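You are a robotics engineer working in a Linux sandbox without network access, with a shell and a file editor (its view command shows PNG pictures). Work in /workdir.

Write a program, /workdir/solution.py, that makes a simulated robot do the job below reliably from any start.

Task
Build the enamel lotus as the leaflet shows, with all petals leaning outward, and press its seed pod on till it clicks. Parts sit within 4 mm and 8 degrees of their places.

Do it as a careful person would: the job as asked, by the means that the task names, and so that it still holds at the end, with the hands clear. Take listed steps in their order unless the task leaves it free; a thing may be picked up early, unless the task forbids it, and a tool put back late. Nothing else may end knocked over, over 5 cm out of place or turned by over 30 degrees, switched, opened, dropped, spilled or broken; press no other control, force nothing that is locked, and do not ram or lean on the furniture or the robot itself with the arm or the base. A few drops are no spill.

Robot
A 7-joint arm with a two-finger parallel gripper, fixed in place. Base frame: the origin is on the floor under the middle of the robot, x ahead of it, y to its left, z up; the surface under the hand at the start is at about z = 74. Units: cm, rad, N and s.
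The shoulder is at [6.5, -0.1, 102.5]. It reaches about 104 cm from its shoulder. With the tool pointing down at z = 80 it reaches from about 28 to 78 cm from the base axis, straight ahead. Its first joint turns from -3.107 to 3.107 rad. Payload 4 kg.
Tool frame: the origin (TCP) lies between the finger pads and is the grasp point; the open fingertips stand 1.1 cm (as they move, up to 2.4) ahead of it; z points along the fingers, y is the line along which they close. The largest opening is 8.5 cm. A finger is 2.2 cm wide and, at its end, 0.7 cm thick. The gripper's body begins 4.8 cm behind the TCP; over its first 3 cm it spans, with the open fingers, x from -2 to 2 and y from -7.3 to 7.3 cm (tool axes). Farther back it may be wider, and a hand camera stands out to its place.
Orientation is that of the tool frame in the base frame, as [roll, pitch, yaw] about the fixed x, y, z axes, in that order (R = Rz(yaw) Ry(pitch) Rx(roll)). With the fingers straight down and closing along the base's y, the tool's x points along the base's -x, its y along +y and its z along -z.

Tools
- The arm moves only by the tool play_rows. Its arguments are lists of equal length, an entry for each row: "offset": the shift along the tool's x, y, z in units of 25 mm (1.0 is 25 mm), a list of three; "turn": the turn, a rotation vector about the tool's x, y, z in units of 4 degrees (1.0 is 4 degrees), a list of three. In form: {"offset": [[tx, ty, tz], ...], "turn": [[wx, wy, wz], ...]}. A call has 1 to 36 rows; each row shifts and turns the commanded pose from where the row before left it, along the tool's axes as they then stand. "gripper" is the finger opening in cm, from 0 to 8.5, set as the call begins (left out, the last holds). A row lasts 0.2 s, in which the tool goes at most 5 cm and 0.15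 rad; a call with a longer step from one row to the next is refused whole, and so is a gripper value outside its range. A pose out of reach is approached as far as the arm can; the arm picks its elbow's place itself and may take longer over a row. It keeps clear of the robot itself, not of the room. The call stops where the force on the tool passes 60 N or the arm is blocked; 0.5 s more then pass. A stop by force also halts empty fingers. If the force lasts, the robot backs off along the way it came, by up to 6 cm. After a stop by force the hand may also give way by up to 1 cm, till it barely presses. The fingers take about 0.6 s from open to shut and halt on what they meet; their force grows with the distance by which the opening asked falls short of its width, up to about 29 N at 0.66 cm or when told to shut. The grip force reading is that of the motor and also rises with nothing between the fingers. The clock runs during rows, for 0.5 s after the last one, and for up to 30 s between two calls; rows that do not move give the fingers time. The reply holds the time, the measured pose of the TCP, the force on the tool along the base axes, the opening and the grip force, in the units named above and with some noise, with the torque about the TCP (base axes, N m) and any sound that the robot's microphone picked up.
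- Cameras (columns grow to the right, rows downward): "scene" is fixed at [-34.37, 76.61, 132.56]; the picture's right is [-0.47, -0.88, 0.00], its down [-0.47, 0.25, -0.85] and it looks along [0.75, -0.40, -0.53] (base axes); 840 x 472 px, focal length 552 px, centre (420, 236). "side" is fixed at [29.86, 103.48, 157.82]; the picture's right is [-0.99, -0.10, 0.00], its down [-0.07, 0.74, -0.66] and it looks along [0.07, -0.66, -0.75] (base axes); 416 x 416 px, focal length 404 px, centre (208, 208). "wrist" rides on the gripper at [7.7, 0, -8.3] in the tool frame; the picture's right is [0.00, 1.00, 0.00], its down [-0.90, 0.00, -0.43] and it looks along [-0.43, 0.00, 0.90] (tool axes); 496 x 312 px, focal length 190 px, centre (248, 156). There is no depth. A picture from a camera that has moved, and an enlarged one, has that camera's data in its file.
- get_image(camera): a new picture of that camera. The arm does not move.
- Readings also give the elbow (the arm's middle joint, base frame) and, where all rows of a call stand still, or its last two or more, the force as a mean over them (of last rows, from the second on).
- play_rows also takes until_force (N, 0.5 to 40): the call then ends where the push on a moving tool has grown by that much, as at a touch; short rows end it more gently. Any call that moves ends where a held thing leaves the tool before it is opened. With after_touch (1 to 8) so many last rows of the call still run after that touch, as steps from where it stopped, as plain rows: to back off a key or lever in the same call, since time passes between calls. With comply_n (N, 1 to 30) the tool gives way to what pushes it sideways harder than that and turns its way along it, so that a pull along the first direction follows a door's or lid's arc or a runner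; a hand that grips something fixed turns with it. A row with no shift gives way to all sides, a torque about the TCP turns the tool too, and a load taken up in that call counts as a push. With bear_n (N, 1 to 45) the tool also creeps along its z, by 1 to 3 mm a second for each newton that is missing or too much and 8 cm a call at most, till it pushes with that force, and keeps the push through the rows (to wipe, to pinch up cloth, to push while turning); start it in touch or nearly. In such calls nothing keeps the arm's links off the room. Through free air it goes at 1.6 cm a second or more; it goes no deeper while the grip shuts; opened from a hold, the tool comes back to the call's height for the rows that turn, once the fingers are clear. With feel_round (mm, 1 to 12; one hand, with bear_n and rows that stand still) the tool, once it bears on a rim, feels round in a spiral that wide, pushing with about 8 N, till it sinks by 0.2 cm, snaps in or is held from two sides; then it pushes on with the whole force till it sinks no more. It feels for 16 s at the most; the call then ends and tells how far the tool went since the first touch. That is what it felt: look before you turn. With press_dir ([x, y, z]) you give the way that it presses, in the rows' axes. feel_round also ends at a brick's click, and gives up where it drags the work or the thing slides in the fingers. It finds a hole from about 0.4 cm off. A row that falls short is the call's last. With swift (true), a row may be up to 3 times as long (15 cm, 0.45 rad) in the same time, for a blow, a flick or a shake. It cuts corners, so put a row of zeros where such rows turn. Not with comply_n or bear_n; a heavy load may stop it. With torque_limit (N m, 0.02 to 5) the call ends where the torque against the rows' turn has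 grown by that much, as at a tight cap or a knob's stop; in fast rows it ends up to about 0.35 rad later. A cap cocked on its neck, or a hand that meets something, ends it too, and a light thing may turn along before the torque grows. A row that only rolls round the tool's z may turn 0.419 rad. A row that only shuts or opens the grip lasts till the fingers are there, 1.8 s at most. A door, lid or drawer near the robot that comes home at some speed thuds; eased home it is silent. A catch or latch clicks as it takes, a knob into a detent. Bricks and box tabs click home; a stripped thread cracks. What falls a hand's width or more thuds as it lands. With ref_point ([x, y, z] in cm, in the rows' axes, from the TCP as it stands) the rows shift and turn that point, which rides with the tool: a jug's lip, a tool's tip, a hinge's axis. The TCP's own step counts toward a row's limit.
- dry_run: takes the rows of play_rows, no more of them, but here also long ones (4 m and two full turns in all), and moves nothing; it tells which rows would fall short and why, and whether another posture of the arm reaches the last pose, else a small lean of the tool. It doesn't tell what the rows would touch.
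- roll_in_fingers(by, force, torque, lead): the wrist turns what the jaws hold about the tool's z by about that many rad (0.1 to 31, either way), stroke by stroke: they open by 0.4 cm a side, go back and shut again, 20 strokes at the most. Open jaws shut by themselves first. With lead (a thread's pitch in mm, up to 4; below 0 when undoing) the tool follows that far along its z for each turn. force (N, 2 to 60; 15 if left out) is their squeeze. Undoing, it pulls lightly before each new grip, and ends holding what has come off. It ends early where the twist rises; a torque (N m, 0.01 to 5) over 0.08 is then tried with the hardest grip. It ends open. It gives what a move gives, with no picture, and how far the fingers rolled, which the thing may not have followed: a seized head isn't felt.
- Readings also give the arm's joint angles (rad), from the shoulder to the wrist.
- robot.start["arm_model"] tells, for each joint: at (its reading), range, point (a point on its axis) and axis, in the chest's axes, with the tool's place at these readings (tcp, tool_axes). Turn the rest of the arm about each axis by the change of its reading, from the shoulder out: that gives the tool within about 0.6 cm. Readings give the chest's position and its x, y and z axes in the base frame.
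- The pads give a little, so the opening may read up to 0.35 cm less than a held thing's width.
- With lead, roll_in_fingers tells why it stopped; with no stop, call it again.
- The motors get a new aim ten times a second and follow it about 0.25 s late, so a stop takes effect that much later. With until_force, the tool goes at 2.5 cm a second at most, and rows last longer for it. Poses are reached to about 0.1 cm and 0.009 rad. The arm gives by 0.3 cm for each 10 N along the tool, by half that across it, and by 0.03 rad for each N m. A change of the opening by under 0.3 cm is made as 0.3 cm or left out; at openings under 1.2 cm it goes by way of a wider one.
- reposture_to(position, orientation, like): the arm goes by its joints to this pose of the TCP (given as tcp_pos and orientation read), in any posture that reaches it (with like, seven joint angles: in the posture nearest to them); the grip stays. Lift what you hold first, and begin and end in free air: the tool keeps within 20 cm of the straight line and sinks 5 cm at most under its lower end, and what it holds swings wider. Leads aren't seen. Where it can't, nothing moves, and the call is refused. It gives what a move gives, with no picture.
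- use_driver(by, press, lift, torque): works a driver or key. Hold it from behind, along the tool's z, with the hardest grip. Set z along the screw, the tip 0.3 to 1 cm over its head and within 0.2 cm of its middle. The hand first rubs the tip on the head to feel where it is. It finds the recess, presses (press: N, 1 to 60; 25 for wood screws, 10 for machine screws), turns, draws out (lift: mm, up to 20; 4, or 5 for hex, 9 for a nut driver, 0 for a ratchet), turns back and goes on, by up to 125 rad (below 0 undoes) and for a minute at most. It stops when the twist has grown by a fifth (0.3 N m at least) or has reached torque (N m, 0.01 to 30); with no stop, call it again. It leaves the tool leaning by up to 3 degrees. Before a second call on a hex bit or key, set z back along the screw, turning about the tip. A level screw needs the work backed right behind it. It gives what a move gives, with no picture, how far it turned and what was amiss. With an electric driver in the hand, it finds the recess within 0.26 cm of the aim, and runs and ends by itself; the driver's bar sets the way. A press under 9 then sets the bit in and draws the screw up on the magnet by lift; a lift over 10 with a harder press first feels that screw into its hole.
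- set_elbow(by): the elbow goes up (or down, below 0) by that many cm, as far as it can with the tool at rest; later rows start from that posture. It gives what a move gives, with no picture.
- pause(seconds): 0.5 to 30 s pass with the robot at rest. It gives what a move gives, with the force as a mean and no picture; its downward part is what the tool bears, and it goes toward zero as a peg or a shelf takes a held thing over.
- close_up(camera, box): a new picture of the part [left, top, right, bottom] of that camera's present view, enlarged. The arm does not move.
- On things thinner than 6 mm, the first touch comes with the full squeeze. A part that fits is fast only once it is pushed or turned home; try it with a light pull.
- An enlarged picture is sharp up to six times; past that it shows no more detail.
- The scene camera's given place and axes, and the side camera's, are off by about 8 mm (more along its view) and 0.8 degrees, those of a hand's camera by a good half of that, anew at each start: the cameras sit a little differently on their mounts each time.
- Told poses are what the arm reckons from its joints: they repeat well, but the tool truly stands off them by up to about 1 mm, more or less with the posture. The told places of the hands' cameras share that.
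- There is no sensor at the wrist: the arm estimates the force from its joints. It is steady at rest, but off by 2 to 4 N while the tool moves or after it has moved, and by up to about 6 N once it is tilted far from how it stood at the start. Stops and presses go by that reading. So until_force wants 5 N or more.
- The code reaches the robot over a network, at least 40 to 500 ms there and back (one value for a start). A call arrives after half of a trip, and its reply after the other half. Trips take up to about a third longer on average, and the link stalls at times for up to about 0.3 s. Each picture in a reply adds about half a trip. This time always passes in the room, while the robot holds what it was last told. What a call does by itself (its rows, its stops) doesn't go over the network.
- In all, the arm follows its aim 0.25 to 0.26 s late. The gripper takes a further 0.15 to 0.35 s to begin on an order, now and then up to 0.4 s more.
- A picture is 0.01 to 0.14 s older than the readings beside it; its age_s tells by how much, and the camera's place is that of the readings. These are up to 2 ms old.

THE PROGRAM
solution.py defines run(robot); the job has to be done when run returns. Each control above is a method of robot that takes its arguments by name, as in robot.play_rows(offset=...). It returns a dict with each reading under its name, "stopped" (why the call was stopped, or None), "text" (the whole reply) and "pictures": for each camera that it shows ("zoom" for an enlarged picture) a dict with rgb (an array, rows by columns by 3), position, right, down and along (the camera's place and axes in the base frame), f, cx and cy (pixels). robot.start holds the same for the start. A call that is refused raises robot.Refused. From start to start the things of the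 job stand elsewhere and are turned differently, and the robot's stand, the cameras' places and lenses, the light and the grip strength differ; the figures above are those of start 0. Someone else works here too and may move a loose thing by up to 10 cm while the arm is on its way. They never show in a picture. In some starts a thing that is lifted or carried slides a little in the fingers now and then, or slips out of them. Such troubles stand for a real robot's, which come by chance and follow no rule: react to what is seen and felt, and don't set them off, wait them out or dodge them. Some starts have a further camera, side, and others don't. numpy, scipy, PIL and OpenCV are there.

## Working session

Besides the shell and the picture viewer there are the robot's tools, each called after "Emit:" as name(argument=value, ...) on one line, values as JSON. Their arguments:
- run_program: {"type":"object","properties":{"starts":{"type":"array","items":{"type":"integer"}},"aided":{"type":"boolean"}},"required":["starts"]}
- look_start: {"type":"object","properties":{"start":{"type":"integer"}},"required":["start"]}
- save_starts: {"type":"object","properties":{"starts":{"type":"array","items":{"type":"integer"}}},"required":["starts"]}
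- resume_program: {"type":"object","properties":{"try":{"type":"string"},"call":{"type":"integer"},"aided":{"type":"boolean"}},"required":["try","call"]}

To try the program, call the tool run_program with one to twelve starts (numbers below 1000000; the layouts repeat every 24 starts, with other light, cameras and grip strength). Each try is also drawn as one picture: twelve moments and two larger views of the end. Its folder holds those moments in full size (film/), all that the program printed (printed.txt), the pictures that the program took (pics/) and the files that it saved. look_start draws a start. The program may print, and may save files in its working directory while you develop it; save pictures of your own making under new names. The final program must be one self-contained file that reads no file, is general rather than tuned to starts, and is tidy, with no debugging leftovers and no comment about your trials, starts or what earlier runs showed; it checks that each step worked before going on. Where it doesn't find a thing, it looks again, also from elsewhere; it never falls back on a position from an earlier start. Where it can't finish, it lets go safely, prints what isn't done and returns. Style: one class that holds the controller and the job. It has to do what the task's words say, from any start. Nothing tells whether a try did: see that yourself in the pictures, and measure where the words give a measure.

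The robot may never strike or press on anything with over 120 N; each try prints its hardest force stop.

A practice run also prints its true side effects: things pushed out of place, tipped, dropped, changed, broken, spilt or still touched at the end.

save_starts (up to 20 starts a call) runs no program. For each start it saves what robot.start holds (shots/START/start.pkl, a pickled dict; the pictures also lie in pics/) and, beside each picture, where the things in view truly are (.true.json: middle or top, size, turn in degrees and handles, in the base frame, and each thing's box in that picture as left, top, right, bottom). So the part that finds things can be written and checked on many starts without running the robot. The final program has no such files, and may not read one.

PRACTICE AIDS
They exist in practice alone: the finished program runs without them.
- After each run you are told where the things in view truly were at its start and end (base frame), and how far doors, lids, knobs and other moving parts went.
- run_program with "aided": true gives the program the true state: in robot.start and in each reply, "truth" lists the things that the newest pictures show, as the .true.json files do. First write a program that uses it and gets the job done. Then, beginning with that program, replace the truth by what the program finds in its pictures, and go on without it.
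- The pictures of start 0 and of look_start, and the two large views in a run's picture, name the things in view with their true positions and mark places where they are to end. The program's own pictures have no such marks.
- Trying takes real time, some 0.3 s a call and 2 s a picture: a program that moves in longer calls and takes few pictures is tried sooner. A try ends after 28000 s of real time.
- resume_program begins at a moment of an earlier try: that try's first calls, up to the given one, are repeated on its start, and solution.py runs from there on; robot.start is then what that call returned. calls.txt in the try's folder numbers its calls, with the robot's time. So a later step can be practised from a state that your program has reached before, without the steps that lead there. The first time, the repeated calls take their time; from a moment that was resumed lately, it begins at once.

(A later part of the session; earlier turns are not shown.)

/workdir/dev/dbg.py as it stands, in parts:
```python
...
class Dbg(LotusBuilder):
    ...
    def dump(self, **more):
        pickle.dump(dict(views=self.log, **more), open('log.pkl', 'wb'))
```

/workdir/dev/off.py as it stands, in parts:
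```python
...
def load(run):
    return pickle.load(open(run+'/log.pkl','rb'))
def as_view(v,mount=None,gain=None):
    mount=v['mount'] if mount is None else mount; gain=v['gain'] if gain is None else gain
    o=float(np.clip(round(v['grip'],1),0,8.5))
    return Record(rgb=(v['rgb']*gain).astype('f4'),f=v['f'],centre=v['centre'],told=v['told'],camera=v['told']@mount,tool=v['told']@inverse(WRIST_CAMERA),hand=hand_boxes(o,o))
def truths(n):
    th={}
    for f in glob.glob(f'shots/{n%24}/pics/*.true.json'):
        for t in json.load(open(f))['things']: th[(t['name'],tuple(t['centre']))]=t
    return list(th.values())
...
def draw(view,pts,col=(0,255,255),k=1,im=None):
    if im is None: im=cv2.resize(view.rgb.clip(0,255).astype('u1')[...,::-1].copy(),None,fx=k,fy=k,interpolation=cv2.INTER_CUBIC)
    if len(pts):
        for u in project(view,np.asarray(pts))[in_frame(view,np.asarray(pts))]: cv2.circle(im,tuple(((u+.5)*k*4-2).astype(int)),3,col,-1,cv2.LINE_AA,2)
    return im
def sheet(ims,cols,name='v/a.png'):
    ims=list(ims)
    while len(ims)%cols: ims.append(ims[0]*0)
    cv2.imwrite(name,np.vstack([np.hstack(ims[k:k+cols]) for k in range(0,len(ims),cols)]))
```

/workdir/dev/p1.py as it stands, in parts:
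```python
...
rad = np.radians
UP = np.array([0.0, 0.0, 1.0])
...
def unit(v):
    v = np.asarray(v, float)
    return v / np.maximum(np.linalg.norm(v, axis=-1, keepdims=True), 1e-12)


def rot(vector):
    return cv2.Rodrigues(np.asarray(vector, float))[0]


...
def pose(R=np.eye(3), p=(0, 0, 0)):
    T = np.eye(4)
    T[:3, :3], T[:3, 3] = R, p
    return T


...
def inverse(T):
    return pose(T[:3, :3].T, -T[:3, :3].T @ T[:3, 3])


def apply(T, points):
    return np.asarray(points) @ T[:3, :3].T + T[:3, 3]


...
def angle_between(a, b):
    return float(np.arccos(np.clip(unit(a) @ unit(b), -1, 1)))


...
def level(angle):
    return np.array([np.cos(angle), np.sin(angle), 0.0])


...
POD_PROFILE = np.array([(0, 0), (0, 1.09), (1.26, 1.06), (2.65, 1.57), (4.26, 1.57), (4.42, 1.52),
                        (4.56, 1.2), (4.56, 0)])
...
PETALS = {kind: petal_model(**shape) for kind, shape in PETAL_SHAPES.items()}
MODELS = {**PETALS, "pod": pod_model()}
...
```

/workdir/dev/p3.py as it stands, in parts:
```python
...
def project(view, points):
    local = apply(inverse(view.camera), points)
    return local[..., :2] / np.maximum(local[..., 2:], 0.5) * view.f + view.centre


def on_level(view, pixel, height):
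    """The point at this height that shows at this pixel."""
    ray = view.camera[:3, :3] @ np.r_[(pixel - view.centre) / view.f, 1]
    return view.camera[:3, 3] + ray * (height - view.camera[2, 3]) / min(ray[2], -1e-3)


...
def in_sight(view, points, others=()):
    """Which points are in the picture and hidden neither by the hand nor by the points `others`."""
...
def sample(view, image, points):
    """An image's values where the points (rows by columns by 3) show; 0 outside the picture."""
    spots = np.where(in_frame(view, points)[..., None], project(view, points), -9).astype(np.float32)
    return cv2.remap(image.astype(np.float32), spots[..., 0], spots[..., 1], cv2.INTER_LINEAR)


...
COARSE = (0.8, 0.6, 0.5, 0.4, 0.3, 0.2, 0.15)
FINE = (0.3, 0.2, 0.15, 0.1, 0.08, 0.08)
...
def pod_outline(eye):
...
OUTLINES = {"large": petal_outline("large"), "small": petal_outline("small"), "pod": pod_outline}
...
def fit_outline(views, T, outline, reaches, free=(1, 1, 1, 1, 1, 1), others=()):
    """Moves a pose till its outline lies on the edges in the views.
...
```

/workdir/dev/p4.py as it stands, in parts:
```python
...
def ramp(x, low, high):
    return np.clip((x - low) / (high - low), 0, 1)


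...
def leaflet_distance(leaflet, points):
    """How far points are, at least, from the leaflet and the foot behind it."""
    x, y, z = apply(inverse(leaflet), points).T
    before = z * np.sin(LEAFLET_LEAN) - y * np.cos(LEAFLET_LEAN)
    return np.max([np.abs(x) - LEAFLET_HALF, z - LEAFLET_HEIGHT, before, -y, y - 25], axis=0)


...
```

Emit:
run_program(starts=[10,11,12,13,14,15,16,17,18,19], aided=true)

```text
start 10: the program ran to its end; ended at 121 s after 53 calls; force stops 0; side effects: none; picture: runs/016_start10/film.png
truly, at the start (base frame, cm): lotus stand middle [37.6, 41.4, 78.5], turned 156.0 degrees; large petal middle [0.7, 63.3, 75.5], turned -127.0 degrees; large petal middle [18.9, 80.4, 74.5], turned -62.0 degrees; large petal middle [30.7, 64.7, 74.7], turned -42.0 degrees; large petal middle [7.4, 57.8, 75.5], turned -125.0 degrees; large petal middle [22.8, 67.7, 75.2], turned -67.0 degrees; small petal middle [67.9, 35.4, 75.2], turned -116.0 degrees; small petal middle [44.5, 23.2, 75.4], turned -144.0 degrees; small petal middle [66.6, 14.9, 75.3], turned 72.0 degrees; small petal middle [57.0, 26.7, 76.1], turned 99.0 degrees; small petal middle [61.8, 39.4, 75.3], turned 72.0 degrees; seed pod middle [80.1, 10.0, 75.5], turned -64.0 degrees; small petal board middle [60.8, 25.1, 75.2], turned -40.0 degrees
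truly, at the end (base frame, cm): lotus stand middle [37.6, 41.4, 78.5], turned 156.0 degrees; large petal middle [0.7, 63.3, 75.5], turned -127.0 degrees; large petal middle [18.9, 80.4, 74.5], turned -62.0 degrees; large petal middle [30.7, 64.7, 74.7], turned -42.0 degrees; large petal middle [7.4, 57.8, 75.5], turned -125.0 degrees; large petal middle [22.8, 67.7, 75.2], turned -67.0 degrees; small petal middle [67.9, 35.4, 75.2], turned -116.0 degrees; small petal middle [44.5, 23.2, 75.4], turned -144.0 degrees; small petal middle [66.6, 14.9, 75.3], turned 72.0 degrees; small petal middle [57.0, 26.7, 76.1], turned 99.0 degrees; small petal middle [61.8, 39.4, 75.3], turned 72.0 degrees; seed pod middle [80.1, 10.0, 75.5], turned -64.0 degrees; small petal board middle [60.8, 25.1, 75.2], turned -40.0 degrees
3 0.6 3 0.67 t 120.7 68

start 11: the program ran to its end; ended at 119 s after 53 calls; force stops 0; side effects: none; picture: runs/016_start11/film.png
truly, at the start (base frame, cm): lotus stand middle [41.9, 43.5, 78.5], turned -104.0 degrees; large petal middle [8.4, 68.0, 75.2], turned -58.0 degrees; large petal middle [20.7, 74.9, 75.2], turned -47.0 degrees; large petal middle [21.0, 44.2, 74.3], turned -138.0 degrees; large petal middle [24.6, 59.6, 75.2], turned -123.0 degrees; large petal middle [32.1, 67.5, 75.0], turned -108.0 degrees; small petal middle [63.1, 34.0, 75.3], turned -77.0 degrees; small petal middle [57.8, 6.7, 74.5], turned 145.0 degrees; small petal middle [67.8, 14.1, 75.4], turned 146.0 degrees; small petal middle [73.3, 8.7, 74.7], turned 180.0 degrees; small petal middle [69.0, 29.7, 75.4], turned 179.0 degrees; seed pod middle [73.7, 24.2, 76.4], turned 166.0 degrees
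truly, at the end (base frame, cm): lotus stand middle [41.9, 43.5, 78.5], turned -104.0 degrees; large petal middle [8.4, 68.0, 75.2], turned -58.0 degrees; large petal middle [20.7, 74.9, 75.2], turned -47.0 degrees; large petal middle [21.0, 44.2, 74.3], turned -138.0 degrees; large petal middle [24.6, 59.6, 75.2], turned -123.0 degrees; large petal middle [32.1, 67.5, 75.0], turned -108.0 degrees; small petal middle [63.1, 34.0, 75.3], turned -77.0 degrees; small petal middle [57.8, 6.7, 74.5], turned 145.0 degrees; small petal middle [67.8, 14.1, 75.4], turned 146.0 degrees; small petal middle [73.3, 8.7, 74.7], turned 180.0 degrees; small petal middle [69.0, 29.7, 75.4], turned 179.0 degrees; seed pod middle [73.7, 24.2, 76.4], turned 166.0 degrees; small petal board middle [65.2, 19.6, 75.2], turned -45.0 degrees
3 0.88 3 0.9 t 118.8 66

start 12: the program ran to its end; ended at 119 s after 52 calls; force stops 0; side effects: none; picture: runs/016_start12/film.png
truly, at the start (base frame, cm): lotus stand middle [46.8, 32.4, 78.5], turned 21.0 degrees; large petal middle [16.3, 56.7, 75.5], turned 178.0 degrees; large petal middle [24.4, 70.6, 75.0], turned -142.0 degrees; large petal middle [34.4, 66.4, 74.9], turned 54.0 degrees; large petal middle [11.5, 68.7, 74.6], turned 25.0 degrees; large petal middle [30.3, 53.8, 75.2], turned -36.0 degrees; small petal middle [56.4, 16.7, 79.1], turned 43.0 degrees; small petal middle [70.1, 20.5, 75.4], turned -44.0 degrees; small petal middle [67.6, 13.0, 75.5], turned -7.0 degrees; small petal middle [64.6, 29.6, 75.2], turned -80.0 degrees; small petal middle [74.6, 23.9, 75.4], turned 4.0 degrees; seed pod middle [74.9, 10.1, 76.4], turned 120.0 degrees; small petal board middle [67.7, 15.4, 75.2],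 turned -47.0 degrees
truly, at the end (base frame, cm): lotus stand middle [46.8, 32.4, 78.5], turned 21.0 degrees; large petal middle [16.3, 56.7, 75.5], turned 178.0 degrees; large petal middle [24.4, 70.6, 75.0], turned -142.0 degrees; large petal middle [34.4, 66.4, 74.9], turned 54.0 degrees; large petal middle [11.5, 68.7, 74.6], turned 25.0 degrees; large petal middle [30.3, 53.8, 75.2], turned -36.0 degrees; small petal middle [56.4, 16.7, 79.1], turned 43.0 degrees; small petal middle [70.1, 20.5, 75.4], turned -44.0 degrees; small petal middle [67.6, 13.0, 75.5], turned -7.0 degrees; small petal middle [64.6, 29.6, 75.2], turned -80.0 degrees; small petal middle [74.6, 23.9, 75.4], turned 4.0 degrees; seed pod middle [74.9, 10.1, 76.4], turned 120.0 degrees; small petal board middle [67.7, 15.4, 75.2], turned -47.0 degrees
3 0.78 3 0.81 t 119.2 64

start 13: the program ran to its end; ended at 115 s after 53 calls; force stops 0; side effects: none; picture: runs/016_start13/film.png
truly, at the start (base frame, cm): lotus stand middle [39.6, 41.1, 78.5], turned -104.0 degrees; large petal middle [6.6, 61.3, 75.1], turned -46.0 degrees; large petal middle [24.2, 53.8, 75.2], turned -32.0 degrees; large petal middle [20.7, 70.7, 75.3], turned 165.0 degrees; large petal middle [33.4, 57.3, 75.1], turned -68.0 degrees; large petal middle [28.4, 75.4, 74.4], turned -85.0 degrees; small petal middle [65.5, 33.4, 75.3], turned -47.0 degrees; small petal middle [74.1, 23.6, 75.4], turned 2.0 degrees; small petal middle [65.4, 0.5, 74.5], turned -52.0 degrees; small petal middle [48.7, 20.3, 75.3], turned 94.0 degrees; small petal middle [78.5, 19.5, 75.3], turned -176.0 degrees; seed pod middle [68.7, 13.3, 76.4], turned 147.0 degrees; large petal board middle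 [21.1, 61.9, 75.2], turned -51.0 degrees
truly, at the end (base frame, cm): lotus stand middle [39.6, 41.1, 78.5], turned -104.0 degrees; large petal middle [6.6, 61.3, 75.1], turned -46.0 degrees; large petal middle [24.2, 53.8, 75.2], turned -32.0 degrees; large petal middle [20.7, 70.7, 75.3], turned 165.0 degrees; large petal middle [33.4, 57.3, 75.1], turned -68.0 degrees; large petal middle [28.4, 75.4, 74.4], turned -85.0 degrees; small petal middle [65.5, 33.4, 75.3], turned -47.0 degrees; small petal middle [74.1, 23.6, 75.4], turned 2.0 degrees; small petal middle [65.4, 0.5, 74.5], turned -52.0 degrees; small petal middle [48.7, 20.3, 75.3], turned 94.0 degrees; small petal middle [78.5, 19.5, 75.3], turned -176.0 degrees; seed pod middle [68.7, 13.3, 76.4], turned 147.0 degrees; small petal board middle [64.6, 20.0, 75.2], turned -45.0 degrees
3 0.75 3 0.83 t 115.2 64

start 14: the program ran to its end; ended at 123 s after 52 calls; force stops 0; side effects: none; picture: runs/016_start14/film.png
truly, at the start (base frame, cm): lotus stand middle [44.9, 25.5, 78.5], turned -45.0 degrees; large petal middle [40.0, 58.0, 75.0], turned -125.0 degrees; large petal middle [10.0, 60.0, 74.7], turned 177.0 degrees; large petal middle [26.4, 38.4, 74.4], turned -6.0 degrees; large petal middle [15.8, 47.2, 74.3], turned -39.0 degrees; large petal middle [24.2, 66.5, 75.2], turned -46.0 degrees; small petal middle [69.4, 27.8, 75.0], turned -84.0 degrees; small petal middle [69.7, -2.9, 75.2], turned 4.0 degrees; small petal middle [84.1, 13.7, 75.3], turned -163.0 degrees; small petal middle [75.8, 21.7, 75.4], turned -37.0 degrees; small petal middle [57.5, 6.5, 74.5], turned -61.0 degrees; seed pod middle [71.4, -10.9, 75.5], turned -133.0 degrees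; large petal board middle [27.2, 56.9, 75.2], turned -45.0 degrees
truly, at the end (base frame, cm): lotus stand middle [44.9, 25.5, 78.5], turned -45.0 degrees; large petal middle [40.0, 58.0, 75.0], turned -125.0 degrees; large petal middle [10.0, 60.0, 74.7], turned 177.0 degrees; large petal middle [26.4, 38.4, 74.4], turned -6.0 degrees; large petal middle [15.8, 47.2, 74.3], turned -39.0 degrees; large petal middle [24.2, 66.5, 75.2], turned -46.0 degrees; small petal middle [69.4, 27.8, 75.0], turned -84.0 degrees; small petal middle [69.7, -2.9, 75.2], turned 4.0 degrees; small petal middle [84.1, 13.7, 75.3], turned -163.0 degrees; small petal middle [75.8, 21.7, 75.4], turned -37.0 degrees; small petal middle [57.5, 6.5, 74.5], turned -61.0 degrees; seed pod middle [71.4, -10.9, 75.5], turned -133.0 degrees; small petal board middle [71.8, 12.4, 75.2], turned -45.0 degrees
3 0.81 3 0.84 t 122.6 70

start 15: the program ran to its end; ended at 117 s after 57 calls; force stops 0; side effects: none; picture: runs/016_start15/film.png
truly, at the start (base frame, cm): lotus stand middle [29.8, 38.3, 78.5], turned 151.0 degrees; large petal middle [5.3, 58.9, 74.7], turned -76.0 degrees; large petal middle [16.9, 59.7, 76.1], turned -135.0 degrees; large petal middle [16.4, 51.2, 76.2], turned 56.0 degrees; large petal middle [34.8, 63.5, 75.0], turned 117.0 degrees; large petal middle [19.1, 79.4, 75.0], turned -112.0 degrees; small petal middle [60.9, 6.5, 75.8], turned 48.0 degrees; small petal middle [79.1, 19.1, 75.3], turned 141.0 degrees; small petal middle [61.7, 34.2, 75.3], turned -143.0 degrees; small petal middle [68.4, 30.9, 75.4], turned 56.0 degrees; small petal middle [50.0, 15.1, 74.8], turned -5.0 degrees; seed pod middle [66.5, 24.5, 76.4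], turned 114.0 degrees; small petal board middle [63.0, 20.5, 75.2], turned -46.0 degrees
truly, at the end (base frame, cm): lotus stand middle [29.8, 38.3, 78.5], turned 151.0 degrees; large petal middle [5.3, 58.9, 74.7], turned -76.0 degrees; large petal middle [16.9, 59.7, 76.1], turned -135.0 degrees; large petal middle [16.4, 51.2, 76.2], turned 56.0 degrees; large petal middle [34.8, 63.5, 75.0], turned 117.0 degrees; large petal middle [19.1, 79.4, 75.0], turned -112.0 degrees; small petal middle [60.9, 6.5, 75.8], turned 48.0 degrees; small petal middle [79.1, 19.1, 75.3], turned 141.0 degrees; small petal middle [61.7, 34.2, 75.3], turned -143.0 degrees; small petal middle [68.4, 30.9, 75.4], turned 56.0 degrees; small petal middle [50.0, 15.1, 74.8], turned -5.0 degrees; seed pod middle [66.5, 24.5, 76.4], turned 114.0 degrees; small petal board middle [63.0, 20.5, 75.2], turned -46.0 degrees
3 0.73 3 0.71 t 116.8 68

start 16: the program ran to its end; ended at 130 s after 53 calls; force stops 0; side effects: none; picture: runs/016_start16/film.png
truly, at the start (base frame, cm): lotus stand middle [37.2, 35.6, 78.5], turned -50.0 degrees; large petal middle [13.7, 58.2, 76.6], turned -82.0 degrees; large petal middle [23.4, 55.1, 75.2], turned 165.0 degrees; large petal middle [33.2, 61.5, 75.2], turned -55.0 degrees; large petal middle [27.5, 74.6, 74.7], turned -27.0 degrees; large petal middle [17.3, 47.8, 74.7], turned -72.0 degrees; small petal middle [71.5, 30.5, 74.6], turned 172.0 degrees; small petal middle [48.9, 19.3, 75.8], turned -35.0 degrees; small petal middle [68.2, 14.8, 75.4], turned -170.0 degrees; small petal middle [61.7, 3.5, 75.1], turned 18.0 degrees; small petal middle [63.7, 25.0, 76.1], turned 41.0 degrees; seed pod middle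 [75.9, 20.4, 76.4], turned -67.0 degrees; small petal board middle [64.4, 18.7, 75.2], turned -41.0 degrees
truly, at the end (base frame, cm): lotus stand middle [37.2, 35.6, 78.5], turned -50.0 degrees; large petal middle [13.7, 58.2, 76.6], turned -82.0 degrees; large petal middle [23.4, 55.1, 75.2], turned 165.0 degrees; large petal middle [33.2, 61.5, 75.2], turned -55.0 degrees; large petal middle [27.5, 74.6, 74.7], turned -27.0 degrees; large petal middle [17.3, 47.8, 74.7], turned -72.0 degrees; small petal middle [71.5, 30.5, 74.6], turned 172.0 degrees; small petal middle [48.9, 19.3, 75.8], turned -35.0 degrees; small petal middle [68.2, 14.8, 75.4], turned -170.0 degrees; small petal middle [61.7, 3.5, 75.1], turned 18.0 degrees; small petal middle [63.7, 25.0, 76.1], turned 41.0 degrees; seed pod middle [75.9, 20.4, 76.4], turned -67.0 degrees; small petal board middle [64.4, 18.7, 75.2], turned -41.0 degrees
3 0.79 3 0.87 t 129.4 70

start 17: the program ran to its end; ended at 130 s after 52 calls; force stops 0; side effects: none; picture: runs/016_start17/film.png
truly, at the start (base frame, cm): lotus stand middle [53.7, 8.2, 78.5], turned 45.0 degrees; large petal middle [49.1, 55.2, 75.2], turned -107.0 degrees; large petal middle [44.0, 31.9, 74.4], turned 26.0 degrees; large petal middle [60.6, 33.9, 75.0], turned -91.0 degrees; large petal middle [61.2, 54.8, 75.2], turned -161.0 degrees; large petal middle [58.9, 48.3, 75.6], turned 123.0 degrees; small petal middle [64.8, -6.1, 75.3], turned 161.0 degrees; small petal middle [63.5, -17.3, 75.4], turned -53.0 degrees; small petal middle [54.5, -33.0, 74.5], turned -168.0 degrees; small petal middle [64.9, -27.8, 75.3], turned 31.0 degrees; small petal middle [51.3, -30.3, 74.6], turned 143.0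 degrees; seed pod middle [40.2, -26.7, 75.8], turned 132.0 degrees; small petal board middle [54.5, -17.0, 75.2], turned -90.0 degrees; lotus leaflet middle [86.2, 14.3, 87.3], turned -87.0 degrees
truly, at the end (base frame, cm): lotus stand middle [53.7, 8.2, 78.5], turned 45.0 degrees; large petal middle [49.1, 55.2, 75.2], turned -107.0 degrees; large petal middle [44.0, 31.9, 74.4], turned 26.0 degrees; large petal middle [60.6, 33.9, 75.0], turned -91.0 degrees; large petal middle [61.2, 54.8, 75.2], turned -161.0 degrees; large petal middle [58.9, 48.3, 75.6], turned 123.0 degrees; small petal middle [64.8, -6.1, 75.3], turned 161.0 degrees; small petal middle [63.5, -17.3, 75.4], turned -53.0 degrees; small petal middle [54.5, -33.0, 74.5], turned -168.0 degrees; small petal middle [64.9, -27.8, 75.3], turned 31.0 degrees; small petal middle [51.3, -30.3, 74.6], turned 143.0 degrees; seed pod middle [40.2, -26.7, 75.8], turned 132.0 degrees; small petal board middle [54.5, -17.0, 75.2], turned -90.0 degrees
3 0.87 3 0.87 t 129.0 63

start 18: the program ran to its end; ended at 127 s after 52 calls; force stops 0; side effects: none; picture: runs/016_start18/film.png
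truly, at the start (base frame, cm): lotus stand middle [32.4, 27.1, 78.5], turned 0.0 degrees; large petal middle [33.0, 60.8, 74.4], turned 132.0 degrees; large petal middle [5.5, 60.1, 76.0], turned 73.0 degrees; large petal middle [13.4, 47.3, 76.4], turned 62.0 degrees; large petal middle [11.9, 64.5, 76.6], turned 44.0 degrees; large petal middle [20.6, 60.8, 75.3], turned -119.0 degrees; small petal middle [49.9, 16.8, 79.1], turned 45.0 degrees; small petal middle [62.9, -1.5, 74.6], turned 69.0 degrees; small petal middle [67.2, 21.1, 75.4], turned 14.0 degrees; small petal middle [44.5, 18.3, 74.6], turned 18.0 degrees; small petal middle [53.9, 6.2, 76.0], turned 53.0 degrees; seed pod middle [67.8, 14.4, 76.4], turned 38.0 degrees; small petal board middle [61.2, 15.9, 75.2], turned -45.0 degrees
truly, at the end (base frame, cm): lotus stand middle [32.4, 27.1, 78.5], turned 0.0 degrees; large petal middle [33.0, 60.8, 74.4], turned 132.0 degrees; large petal middle [5.5, 60.1, 76.0], turned 73.0 degrees; large petal middle [13.4, 47.3, 76.4], turned 62.0 degrees; large petal middle [11.9, 64.5, 76.6], turned 44.0 degrees; large petal middle [20.6, 60.8, 75.3], turned -119.0 degrees; small petal middle [49.9, 16.8, 79.1], turned 45.0 degrees; small petal middle [62.9, -1.5, 74.6], turned 69.0 degrees; small petal middle [67.2, 21.1, 75.4], turned 14.0 degrees; small petal middle [44.5, 18.3, 74.6], turned 18.0 degrees; small petal middle [53.9, 6.2, 76.0], turned 53.0 degrees; seed pod middle [67.8, 14.4, 76.4], turned 38.0 degrees; small petal board middle [61.2, 15.9, 75.2], turned -45.0 degrees
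3 0.71 3 0.78 t 126.2 60

start 19: the program ran to its end; ended at 120 s after 52 calls; force stops 0; side effects: none; picture: runs/016_start19/film.png
truly, at the start (base frame, cm): lotus stand middle [48.2, 19.2, 78.5], turned -45.0 degrees; large petal middle [19.7, 59.3, 75.0], turned 20.0 degrees; large petal middle [43.6, 49.6, 75.2], turned 55.0 degrees; large petal middle [36.4, 40.6, 74.7], turned -67.0 degrees; large petal middle [33.4, 64.4, 75.2], turned -29.0 degrees; large petal middle [36.1, 57.8, 75.2], turned 141.0 degrees; small petal middle [76.1, 15.6, 76.0], turned -67.0 degrees; small petal middle [74.3, 22.8, 75.4], turned -44.0 degrees; small petal middle [60.5, 7.3, 76.3], turned 57.0 degrees; small petal middle [76.1, 2.3, 76.1], turned 53.0 degrees; small petal middle [69.9, -5.0, 74.5], turned -56.0 degrees; seed pod middle [88.4, 7.9, 76.3], turned -15.0 degrees
truly, at the end (base frame, cm): lotus stand middle [48.2, 19.2, 78.5], turned -45.0 degrees; large petal middle [19.7, 59.3, 75.0], turned 20.0 degrees; large petal middle [43.6, 49.6, 75.2], turned 55.0 degrees; large petal middle [36.4, 40.6, 74.7], turned -67.0 degrees; large petal middle [33.4, 64.4, 75.2], turned -29.0 degrees; large petal middle [36.1, 57.8, 75.2], turned 141.0 degrees; small petal middle [76.1, 15.6, 76.0], turned -67.0 degrees; small petal middle [74.3, 22.8, 75.4], turned -44.0 degrees; small petal middle [60.5, 7.3, 76.3], turned 57.0 degrees; small petal middle [76.1, 2.3, 76.1], turned 53.0 degrees; small petal middle [69.9, -5.0, 74.5], turned -56.0 degrees; seed pod middle [88.4, 7.9, 76.3], turned -15.0 degrees; small petal board middle [74.7, 10.5, 75.2], turned -37.0 degrees
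3 0.86 3 0.8 t 119.2 65
```

```bash
cd /workdir
cat > dev/p5.py <<'EOF'


# ---------------------------------------------------------------- finding the loose parts

YELLOW, RED, PINK, WHITE = range(4)
PAINT = {"large": (PINK, RED, YELLOW), "small": (WHITE, PINK, YELLOW)}


def paint_map(view):
    """How much each pixel looks like each of the four enamels."""
    r, g, b = np.moveaxis(cv2.GaussianBlur(view.rgb, (0, 0), 0.7) + 6, 2, 0)
    redness, yellowness = (r - g) / r, (g - b) / r
    red = ramp(redness, 0.52, 0.66) * ramp(r, 50, 70)
    return np.dstack([ramp(yellowness, 0.38, 0.5) * ramp(redness, 0.36, 0.28) * ramp(r, 70, 100), red,
                      ramp(redness - yellowness, 0.1, 0.22) * (1 - red) * ramp(r, 70, 100),
                      ramp(yellowness, 0.2, 0.13) * ramp(redness, 0.2, 0.12) * ramp(b, 105, 135)])


def directions(count):
    """Unit vectors spread evenly over the sphere."""
    z = (2 * np.arange(count) + 1) / count - 1
    return np.array([np.sqrt(1 - h * h) * level(2.39996 * k) + h * UP for k, h in enumerate(z)])


def toward(axis):
    """The least turn that takes z to this axis."""
    return rot(unit(np.cross(UP, axis) + [1e-9, 0, 0]) * angle_between(UP, axis))


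@lru_cache(maxsize=None)
def template(kind):
    """Points on a part with the weight of each enamel there, and the turns in which it is sought."""
    if kind == "pod":
        points = np.array([np.interp(z, *POD_PROFILE[1:-1].T) * 0.85 * level(a) + z * UP
                           for z in (1.5, 2.3, 3.2, 4.2) for a in rad(np.arange(0, 360, 45))])
        weights = np.tile(np.eye(4)[YELLOW] / len(points), (len(points), 1))
        return Record(anchor=3.0 * UP, points=points, weights=weights,
                      turns=np.array([toward(axis) for axis in directions(200)]))
    m = PETALS[kind]
    rows = []
    for zone, colour in enumerate(PAINT[kind]):
        chosen = np.flatnonzero(m.zone == zone)[2::(4, 4, 3)[zone]]
        rows += [(p, np.eye(4)[colour] * (0.45, 0.35, 0.2)[zone] / len(chosen))
                 for p in m.points[chosen] - (0.5, 0.25, 0.25)[zone] * m.out[chosen]]
    chosen = np.flatnonzero(m.zone == 0)[2::4]
    rows += [(p, np.eye(4)[PAINT[kind][0]] * -0.25 / len(chosen)) for p in m.points[chosen] + 0.5 * m.out[chosen]]
    turns = [toward(normal) @ rot([0, 0, spin]) @ m.blade[:3, :3].T
             for normal in directions(110) for spin in rad(np.arange(0, 360, 15))]
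    points, weights = (np.array(column) for column in zip(*rows))
    return Record(anchor=m.heart, points=points, weights=weights, turns=np.array(turns))


def paint_scores(views, maps, kind, turns, anchor):
    """For each turn of a part about its anchor, how well its enamels agree with the views (to 1)."""
    t = template(kind)
    points = (t.points - t.anchor) @ turns.transpose(0, 2, 1) + anchor
    scores = [(sample(view, paint, points) * t.weights).sum((1, 2)) for view, paint in zip(views, maps)
              if in_sight(view, anchor[None])[0]]
    return np.mean(scores, axis=0) if scores else np.zeros(len(turns))


def yellow_spots(view, paint, height):
    """The yellow blobs of a view as (pixel, kinds of part that it may belong to)."""
    _, labels, stats, centres = cv2.connectedComponentsWithStats((paint[..., YELLOW] > 0.5).astype(np.uint8))
    spots = []
    for label, pixel in list(enumerate(centres))[1:]:
        scale = view.f / np.linalg.norm(on_level(view, pixel, height) - view.camera[:3, 3])
        area = stats[label, cv2.CC_STAT_AREA] / scale ** 2
        if 0.25 < area < 20:
            beside = cv2.distanceTransform((labels != label).astype(np.uint8), cv2.DIST_L2, 3) < 0.7 * scale + 1
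            red, pink = paint[beside][:, [RED, PINK]].sum(0) / scale ** 2
            kinds = [kind for kind, fits in (("large", red > 0.15), ("small", pink > 0.15), ("pod", area > 3.5)) if fits]
            spots += [(pixel, kinds)] if kinds else []
    return spots


def body_points(parts):
    return np.vstack([apply(part.pose, MODELS[part.kind].body) for part in parts] + [np.zeros((0, 3))])


def fit_part(views, kind, T, others=(), reaches=COARSE + FINE[2:]):
    T, share = fit_outline(views, T, OUTLINES[kind], reaches, others=others)
    return Record(kind=kind, pose=T, share=share)


def match_part(views, maps, kind, anchors, others):
    """The part of this kind that best fits the views with its anchor at one of these places."""
    t = template(kind)
    scores = np.array([paint_scores(views, maps, kind, t.turns, anchor) for anchor in anchors])
    least = max(0.3, 0.8 * scores.max())
    best = Record(kind=kind, share=0.0)
    for _ in range(6):
        a, k = np.unravel_index(scores.argmax(), scores.shape)
        if scores[a, k] < least or best.share > 0.8:
            break
        part = fit_part(views, kind, pose(t.turns[k], anchors[a] - t.turns[k] @ t.anchor), others)
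        if paint_scores(views, maps, kind, part.pose[None, :3, :3], apply(part.pose, t.anchor))[0] > 0.3:
            best = max(best, part, key=lambda candidate: candidate.share)
        scores[:, (t.turns * t.turns[k]).sum((1, 2)) > 1 + 2 * np.cos(0.5)] = 0
    return best


def find_parts(views, heights, wanted, known=()):
    """The parts that the views show at these heights and at places that are `wanted`.

    Also gives the places where something like a part shows but none fits.
    """
    maps = [paint_map(view) for view in views]
    parts, doubts = [], []
    spots = [(view, *spot) for view, paint in zip(views, maps) for spot in yellow_spots(view, paint, heights[0])]
    for _ in range(2):
        doubts = []
        for view, pixel, kinds in spots:
            ray = np.array([on_level(view, pixel, height) for height in heights])
            yellow = sum(sample(other, paint[..., YELLOW], ray[None])[0] for other, paint in zip(views, maps))
            anchors = ray[np.argsort(-gaussian_filter1d(yellow, 0.7))[:2]]
            way = unit(ray[0] - view.camera[:3, 3])
            misses = [np.linalg.norm(np.cross(apply(part.pose, template(part.kind).anchor) - ray[0], way))
                      for part in [*parts, *known]]
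            if wanted(anchors[0]) and min(misses, default=9) > 1.2:
                others = body_points([*parts, *known])
                part = max((match_part(views, maps, kind, anchors, others) for kind in kinds), key=lambda p: p.share)
                if part.share > 0.5 and not any(same_part(part, other) for other in [*parts, *known]):
                    parts.append(part)
                elif part.share <= 0.5:
                    doubts.append(anchors[0])
    return [fit_part(views, part.kind, part.pose, body_points([p for p in [*parts, *known] if p is not part]), FINE)
            for part in parts], doubts


def middle(part):
    return apply(part.pose, MODELS[part.kind].middle)


def same_part(a, b):
    """Whether two finds take up the same room."""
    return np.mean(cKDTree(body_points([a])).query(body_points([b]))[0] < 0.35) > 0.3
EOF
cat > dev/t5.py <<'EOF'
exec(open('dev/off.py').read())
def rundir(n): return f'runs/015_start{n}' if n<10 else f'runs/016_start{n}'
ns=[int(a) for a in sys.argv[1:]] or range(20)
ims=[]; ALL={}
for n in ns:
    L=load(rundir(n)); tb=L['plate'][2,3]-7.8; out=[]; ALL[n]=[]
    T=[t for t in truths(n) if 'board' not in t['name'] and ('petal' in t['name'] or 'pod' in t['name'])]
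    for k in (0,1):
        V=[as_view(v) for v in L['views'] if v['tag']==f'zone{k}']; t0=time.time()
        wanted=lambda p: np.linalg.norm(p[:2]-L['plate'][:2,3])>8 and leaflet_distance(L['leaflet'],p[None])[0]>1 and np.linalg.norm(p[:2]-L['boards'][k][:2,3])<30
        P,D=find_parts(V,tb+np.arange(.3,6,.5),wanted); ALL[n]+=P
        o=[]
        for p in P:
            t=min(T,key=lambda t:np.linalg.norm(middle(p)-t['centre']))
            dt=np.degrees(angle_between(p.pose[:3,2],UP))-t['tilt']
            o.append('%s%.2f%s'%(p.kind[0],p.share,'' if abs(dt)<7 and p.kind in t['name'] else '!%d'%dt))
        out.append(' '.join(o)+' d%d %.0fs'%(len(D),time.time()-t0))
        if len(ns)<4: ims+=[draw(v,np.vstack([apply(p.pose,OUTLINES[p.kind](apply(inverse(p.pose),v.camera[:3,3]))[0][::3]) for p in P]+D),(255,0,0)) for v in V]
    print(n,' | '.join(out),'' if len(ALL[n])==11 else 'COUNT %d'%len(ALL[n]),flush=True)
if ims: sheet(ims,3)
else: pickle.dump(ALL,open('dev/parts.pkl','wb'))
EOF
python dev/t5.py
```

```text
0 l0.83 l0.87 l0.82 l0.73 l0.84 d0 7s | s0.76 s0.78 s0.69 p0.69 s0.87 s0.76 d0 3s 
1 l0.74 l0.79 l0.83 l0.79 l0.76 d0 4s | p0.82 s0.75 s0.52 s0.60 s0.75 s0.79 d0 3s 
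2 l0.80 l0.72 l0.69 l0.77 l0.77 d0 6s | s0.63 s0.72 s0.63 s0.77 s0.66 d3 8s COUNT 10
3 l0.76 l0.84 l0.81 l0.83 l0.74 d0 4s | p0.72 s0.72 s0.56 s0.63 s0.76 s0.83 d0 4s 
4 l0.91 l0.91 l0.89 l0.90 l0.90 d3 6s | s0.82 s0.89 s0.87 s0.87 s0.85 p0.57!-35 d0 4s 
5 l0.73 l0.66 l0.81 l0.64 l0.68 d0 6s | s0.76 p0.66 s0.69 s0.67 s0.74 s0.75 d0 4s 
6 l0.88 l0.85 l0.86 l0.89 l0.88 d0 6s | s0.79!25 s0.86 s0.82 s0.95 p0.90!7 s0.96!50 d0 1s 
7 l0.75 l0.73 l0.75 l0.78 l0.76 d0 7s | s0.84 s0.66 s0.82 s0.79 s0.81 d3 8s COUNT 10
8 l0.86 l0.76 l0.85 l0.74 l0.73 d0 5s | s0.68 s0.72 s0.66 s0.73 s0.61 d3 6s COUNT 10
9 l0.81 l0.75 l0.76 l0.79 l0.74 d0 6s | s0.79 s0.84 s0.82 s0.74 s0.82 d2 5s COUNT 10
10 l0.73 l0.80 l0.87 l0.92 l0.91 d0 6s | s0.81 s0.88 s0.81 s0.91 s0.91 p0.55!-24 d0 3s 
11 l0.80 l0.72 l0.85 l0.80 l0.84 d1 7s | s0.79 s0.71 s0.77 s0.80 s0.83 p0.71 d0 6s 
12 l0.85 l0.86 l0.82 l0.84 l0.83 d0 6s | s0.58 s0.77 s0.58 s0.83 s0.68 d3 7s COUNT 10
13 l0.88 l0.88 l0.82 l0.85 l0.82 d0 4s | s0.91 s0.84 p0.56!-55 s0.79 s0.86 s0.83 d0 3s 
14 l0.85 l0.87 l0.89 l0.87 l0.88 d0 4s | s0.76 p0.58 s0.83 s0.82 s0.82 s0.84 d0 2s 
15 l0.86 l0.92 l0.73 l0.82 l0.86 d0 4s | s0.69 s0.64 s0.73 s0.60 s0.74 d3 6s COUNT 10
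16 l0.82 l0.83 l0.77 l0.77 l0.78 d0 4s | s0.80 s0.71 s0.85 s0.75 s0.86 d3 5s COUNT 10
17 l0.80 l0.81 l0.80 l0.71 l0.83 d0 5s | s0.75 s0.80 s0.77 p0.72 s0.75 s0.85 d0 3s 
18 l0.73 l0.78 l0.83 l0.74 l0.89 d0 5s | s0.71 p0.68 s0.81 s0.75 s0.64 s0.86 d0 2s 
19 l0.73 l0.78 l0.70 l0.77 l0.82 d0 5s | s0.60 s0.80 s0.59 s0.77 s0.80 d2 4s COUNT 10
```

```bash
cd /workdir && cat > dev/t6.py <<'EOF'
exec(open('dev/off.py').read())
def rundir(n): return f'runs/015_start{n}' if n<10 else f'runs/016_start{n}'
ims=[]
for n in (2,4,7,8,10,13,16,19):
    L=load(rundir(n)); t=[t for t in truths(n) if 'pod' in t['name']][0]
    V=[as_view(v) for v in L['views'] if v['tag']=='zone1']
    R=rot([0,0,rad(t['yaw'])]); c=np.array(t['centre'])
    best=max((fit_part(V,'pod',pose(toward(a),c-2.28*a)) for a in [rot([0,0,y])@rot([0,rad(t['tilt']),0])@UP for y in np.arange(0,6.28,.4)]),key=lambda p:p.share)
    print(n,t['tilt'],round(best.share,2),round(np.degrees(angle_between(best.pose[:3,2],UP))),apply(best.pose,[0,0,2.28])-c, paint_scores(V,[paint_map(v) for v in V],'pod',best.pose[None,:3,:3],apply(best.pose,3*UP)))
    for v in V:
        im=draw(v,apply(best.pose,pod_outline(apply(inverse(best.pose),v.camera[:3,3]))[0]),(255,0,0),k=4)
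        x,y=(project(v,c)*4).astype(int); im=cv2.copyMakeBorder(im,200,200,200,200,cv2.BORDER_CONSTANT)
        ims.append(im[y+100:y+300,x+100:x+300])
sheet(ims,6)
EOF
python dev/t6.py
```

```text
2 97 0.65 98 [ 0.25  0.14 -0.11] [0.71]
4 78 0.84 79 [0.2  0.06 0.07] [0.67]
7 78 0.67 79 [0.18 0.2  0.21] [0.83]
8 80 0.72 76 [-0.04 -0.02  0.3 ] [0.86]
10 78 0.74 81 [ 0.27 -0.21 -0.51] [0.87]
13 78 0.71 82 [-0.08 -0.06  0.05] [0.9]
16 78 0.75 80 [-0.14 -0.05  0.08] [0.89]
19 112 0.73 113 [ 0.01 -0.17 -0.12] [0.72]Traceback (most recent call last):
  File "/workdir/dev/t6.py", line 14, in <module>
    sheet(ims,6)
    ~~~~~^^^^^^^
  File "<string>", line 23, in sheet
    return _nx.concatenate(arrs, 1, dtype=dtype, casting=casting)
           ~~~~~~~~~~~~~~~^^^^^^^^^^^^^^^^^^^^^^^^^^^^^^^^^^^^^^^
ValueError: all the input array dimensions except for the concatenation axis must match exactly, but along dimension 0, the array at index 0 has size 0 and the array at index 1 has size 200
```

View /workdir/v/a.png

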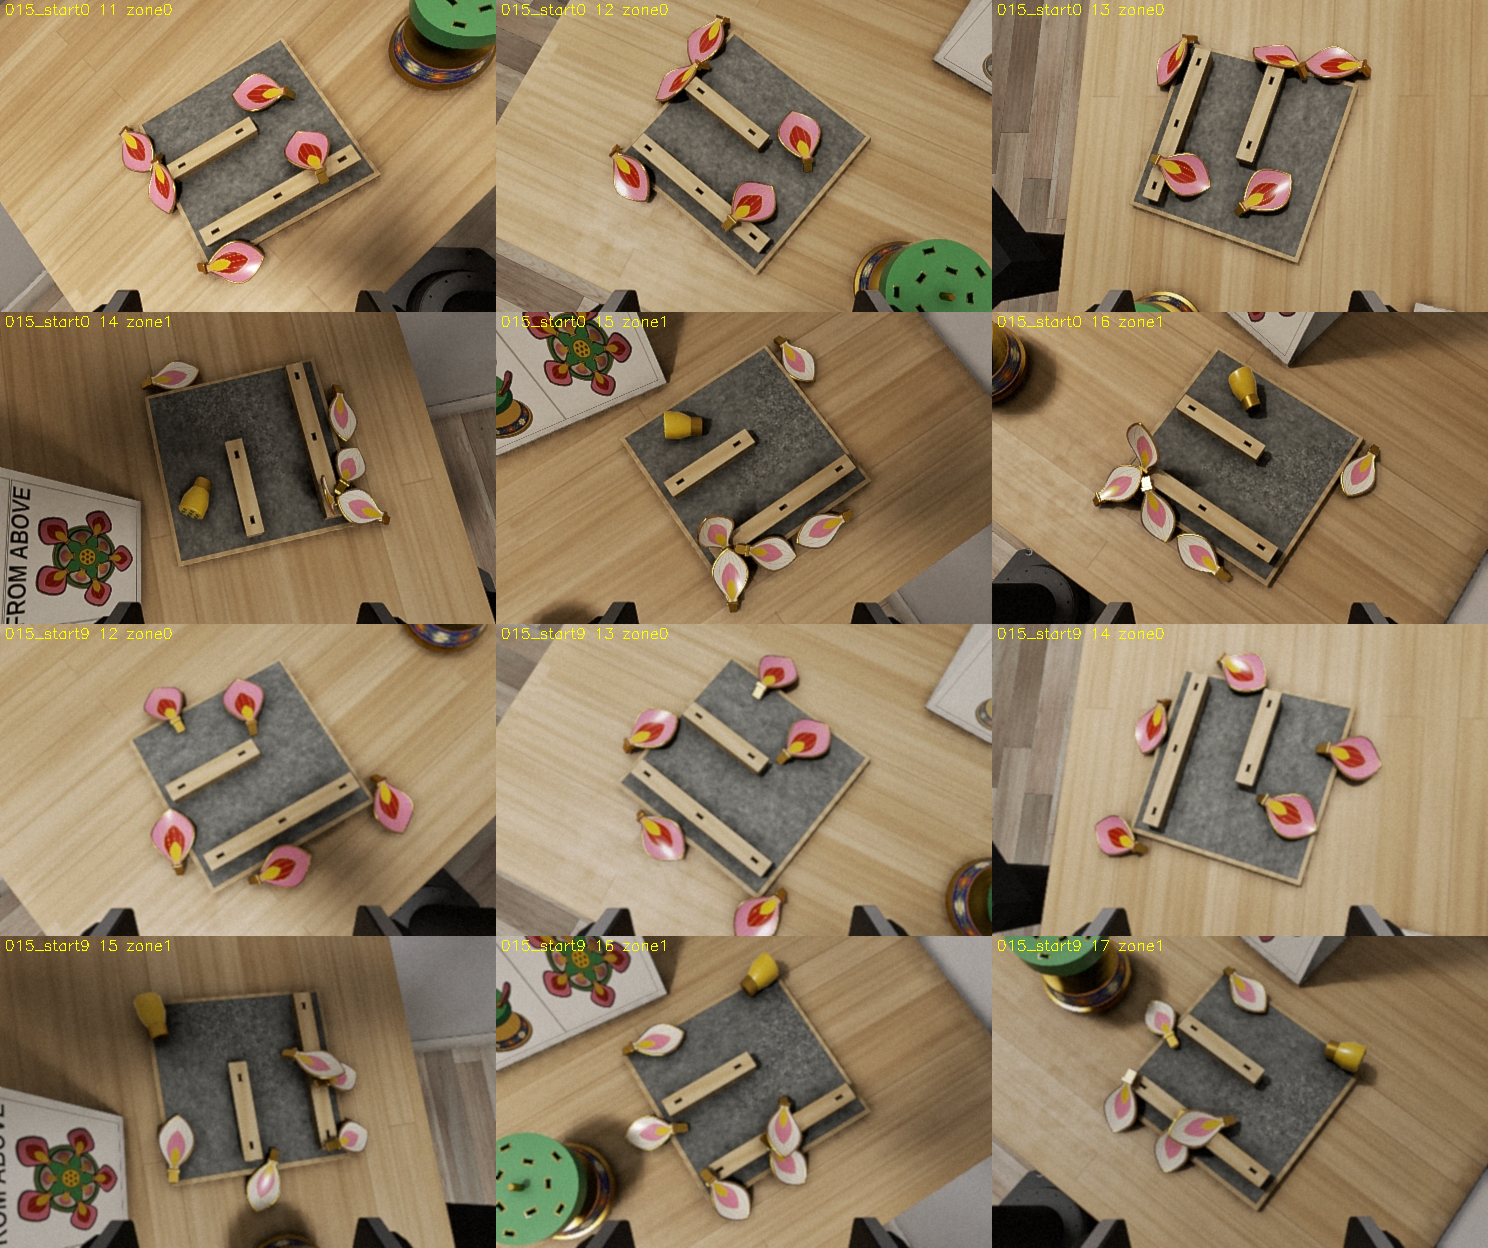

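```bash
cd /workdir && sed -i 's/x,y=(project(v,c)\*4).astype(int)/x,y=(project(v,c)*4).astype(int).clip(0,[1983,1247])/' dev/t6.py && python dev/t6.py >/dev/null
```

```text
(no output)
```

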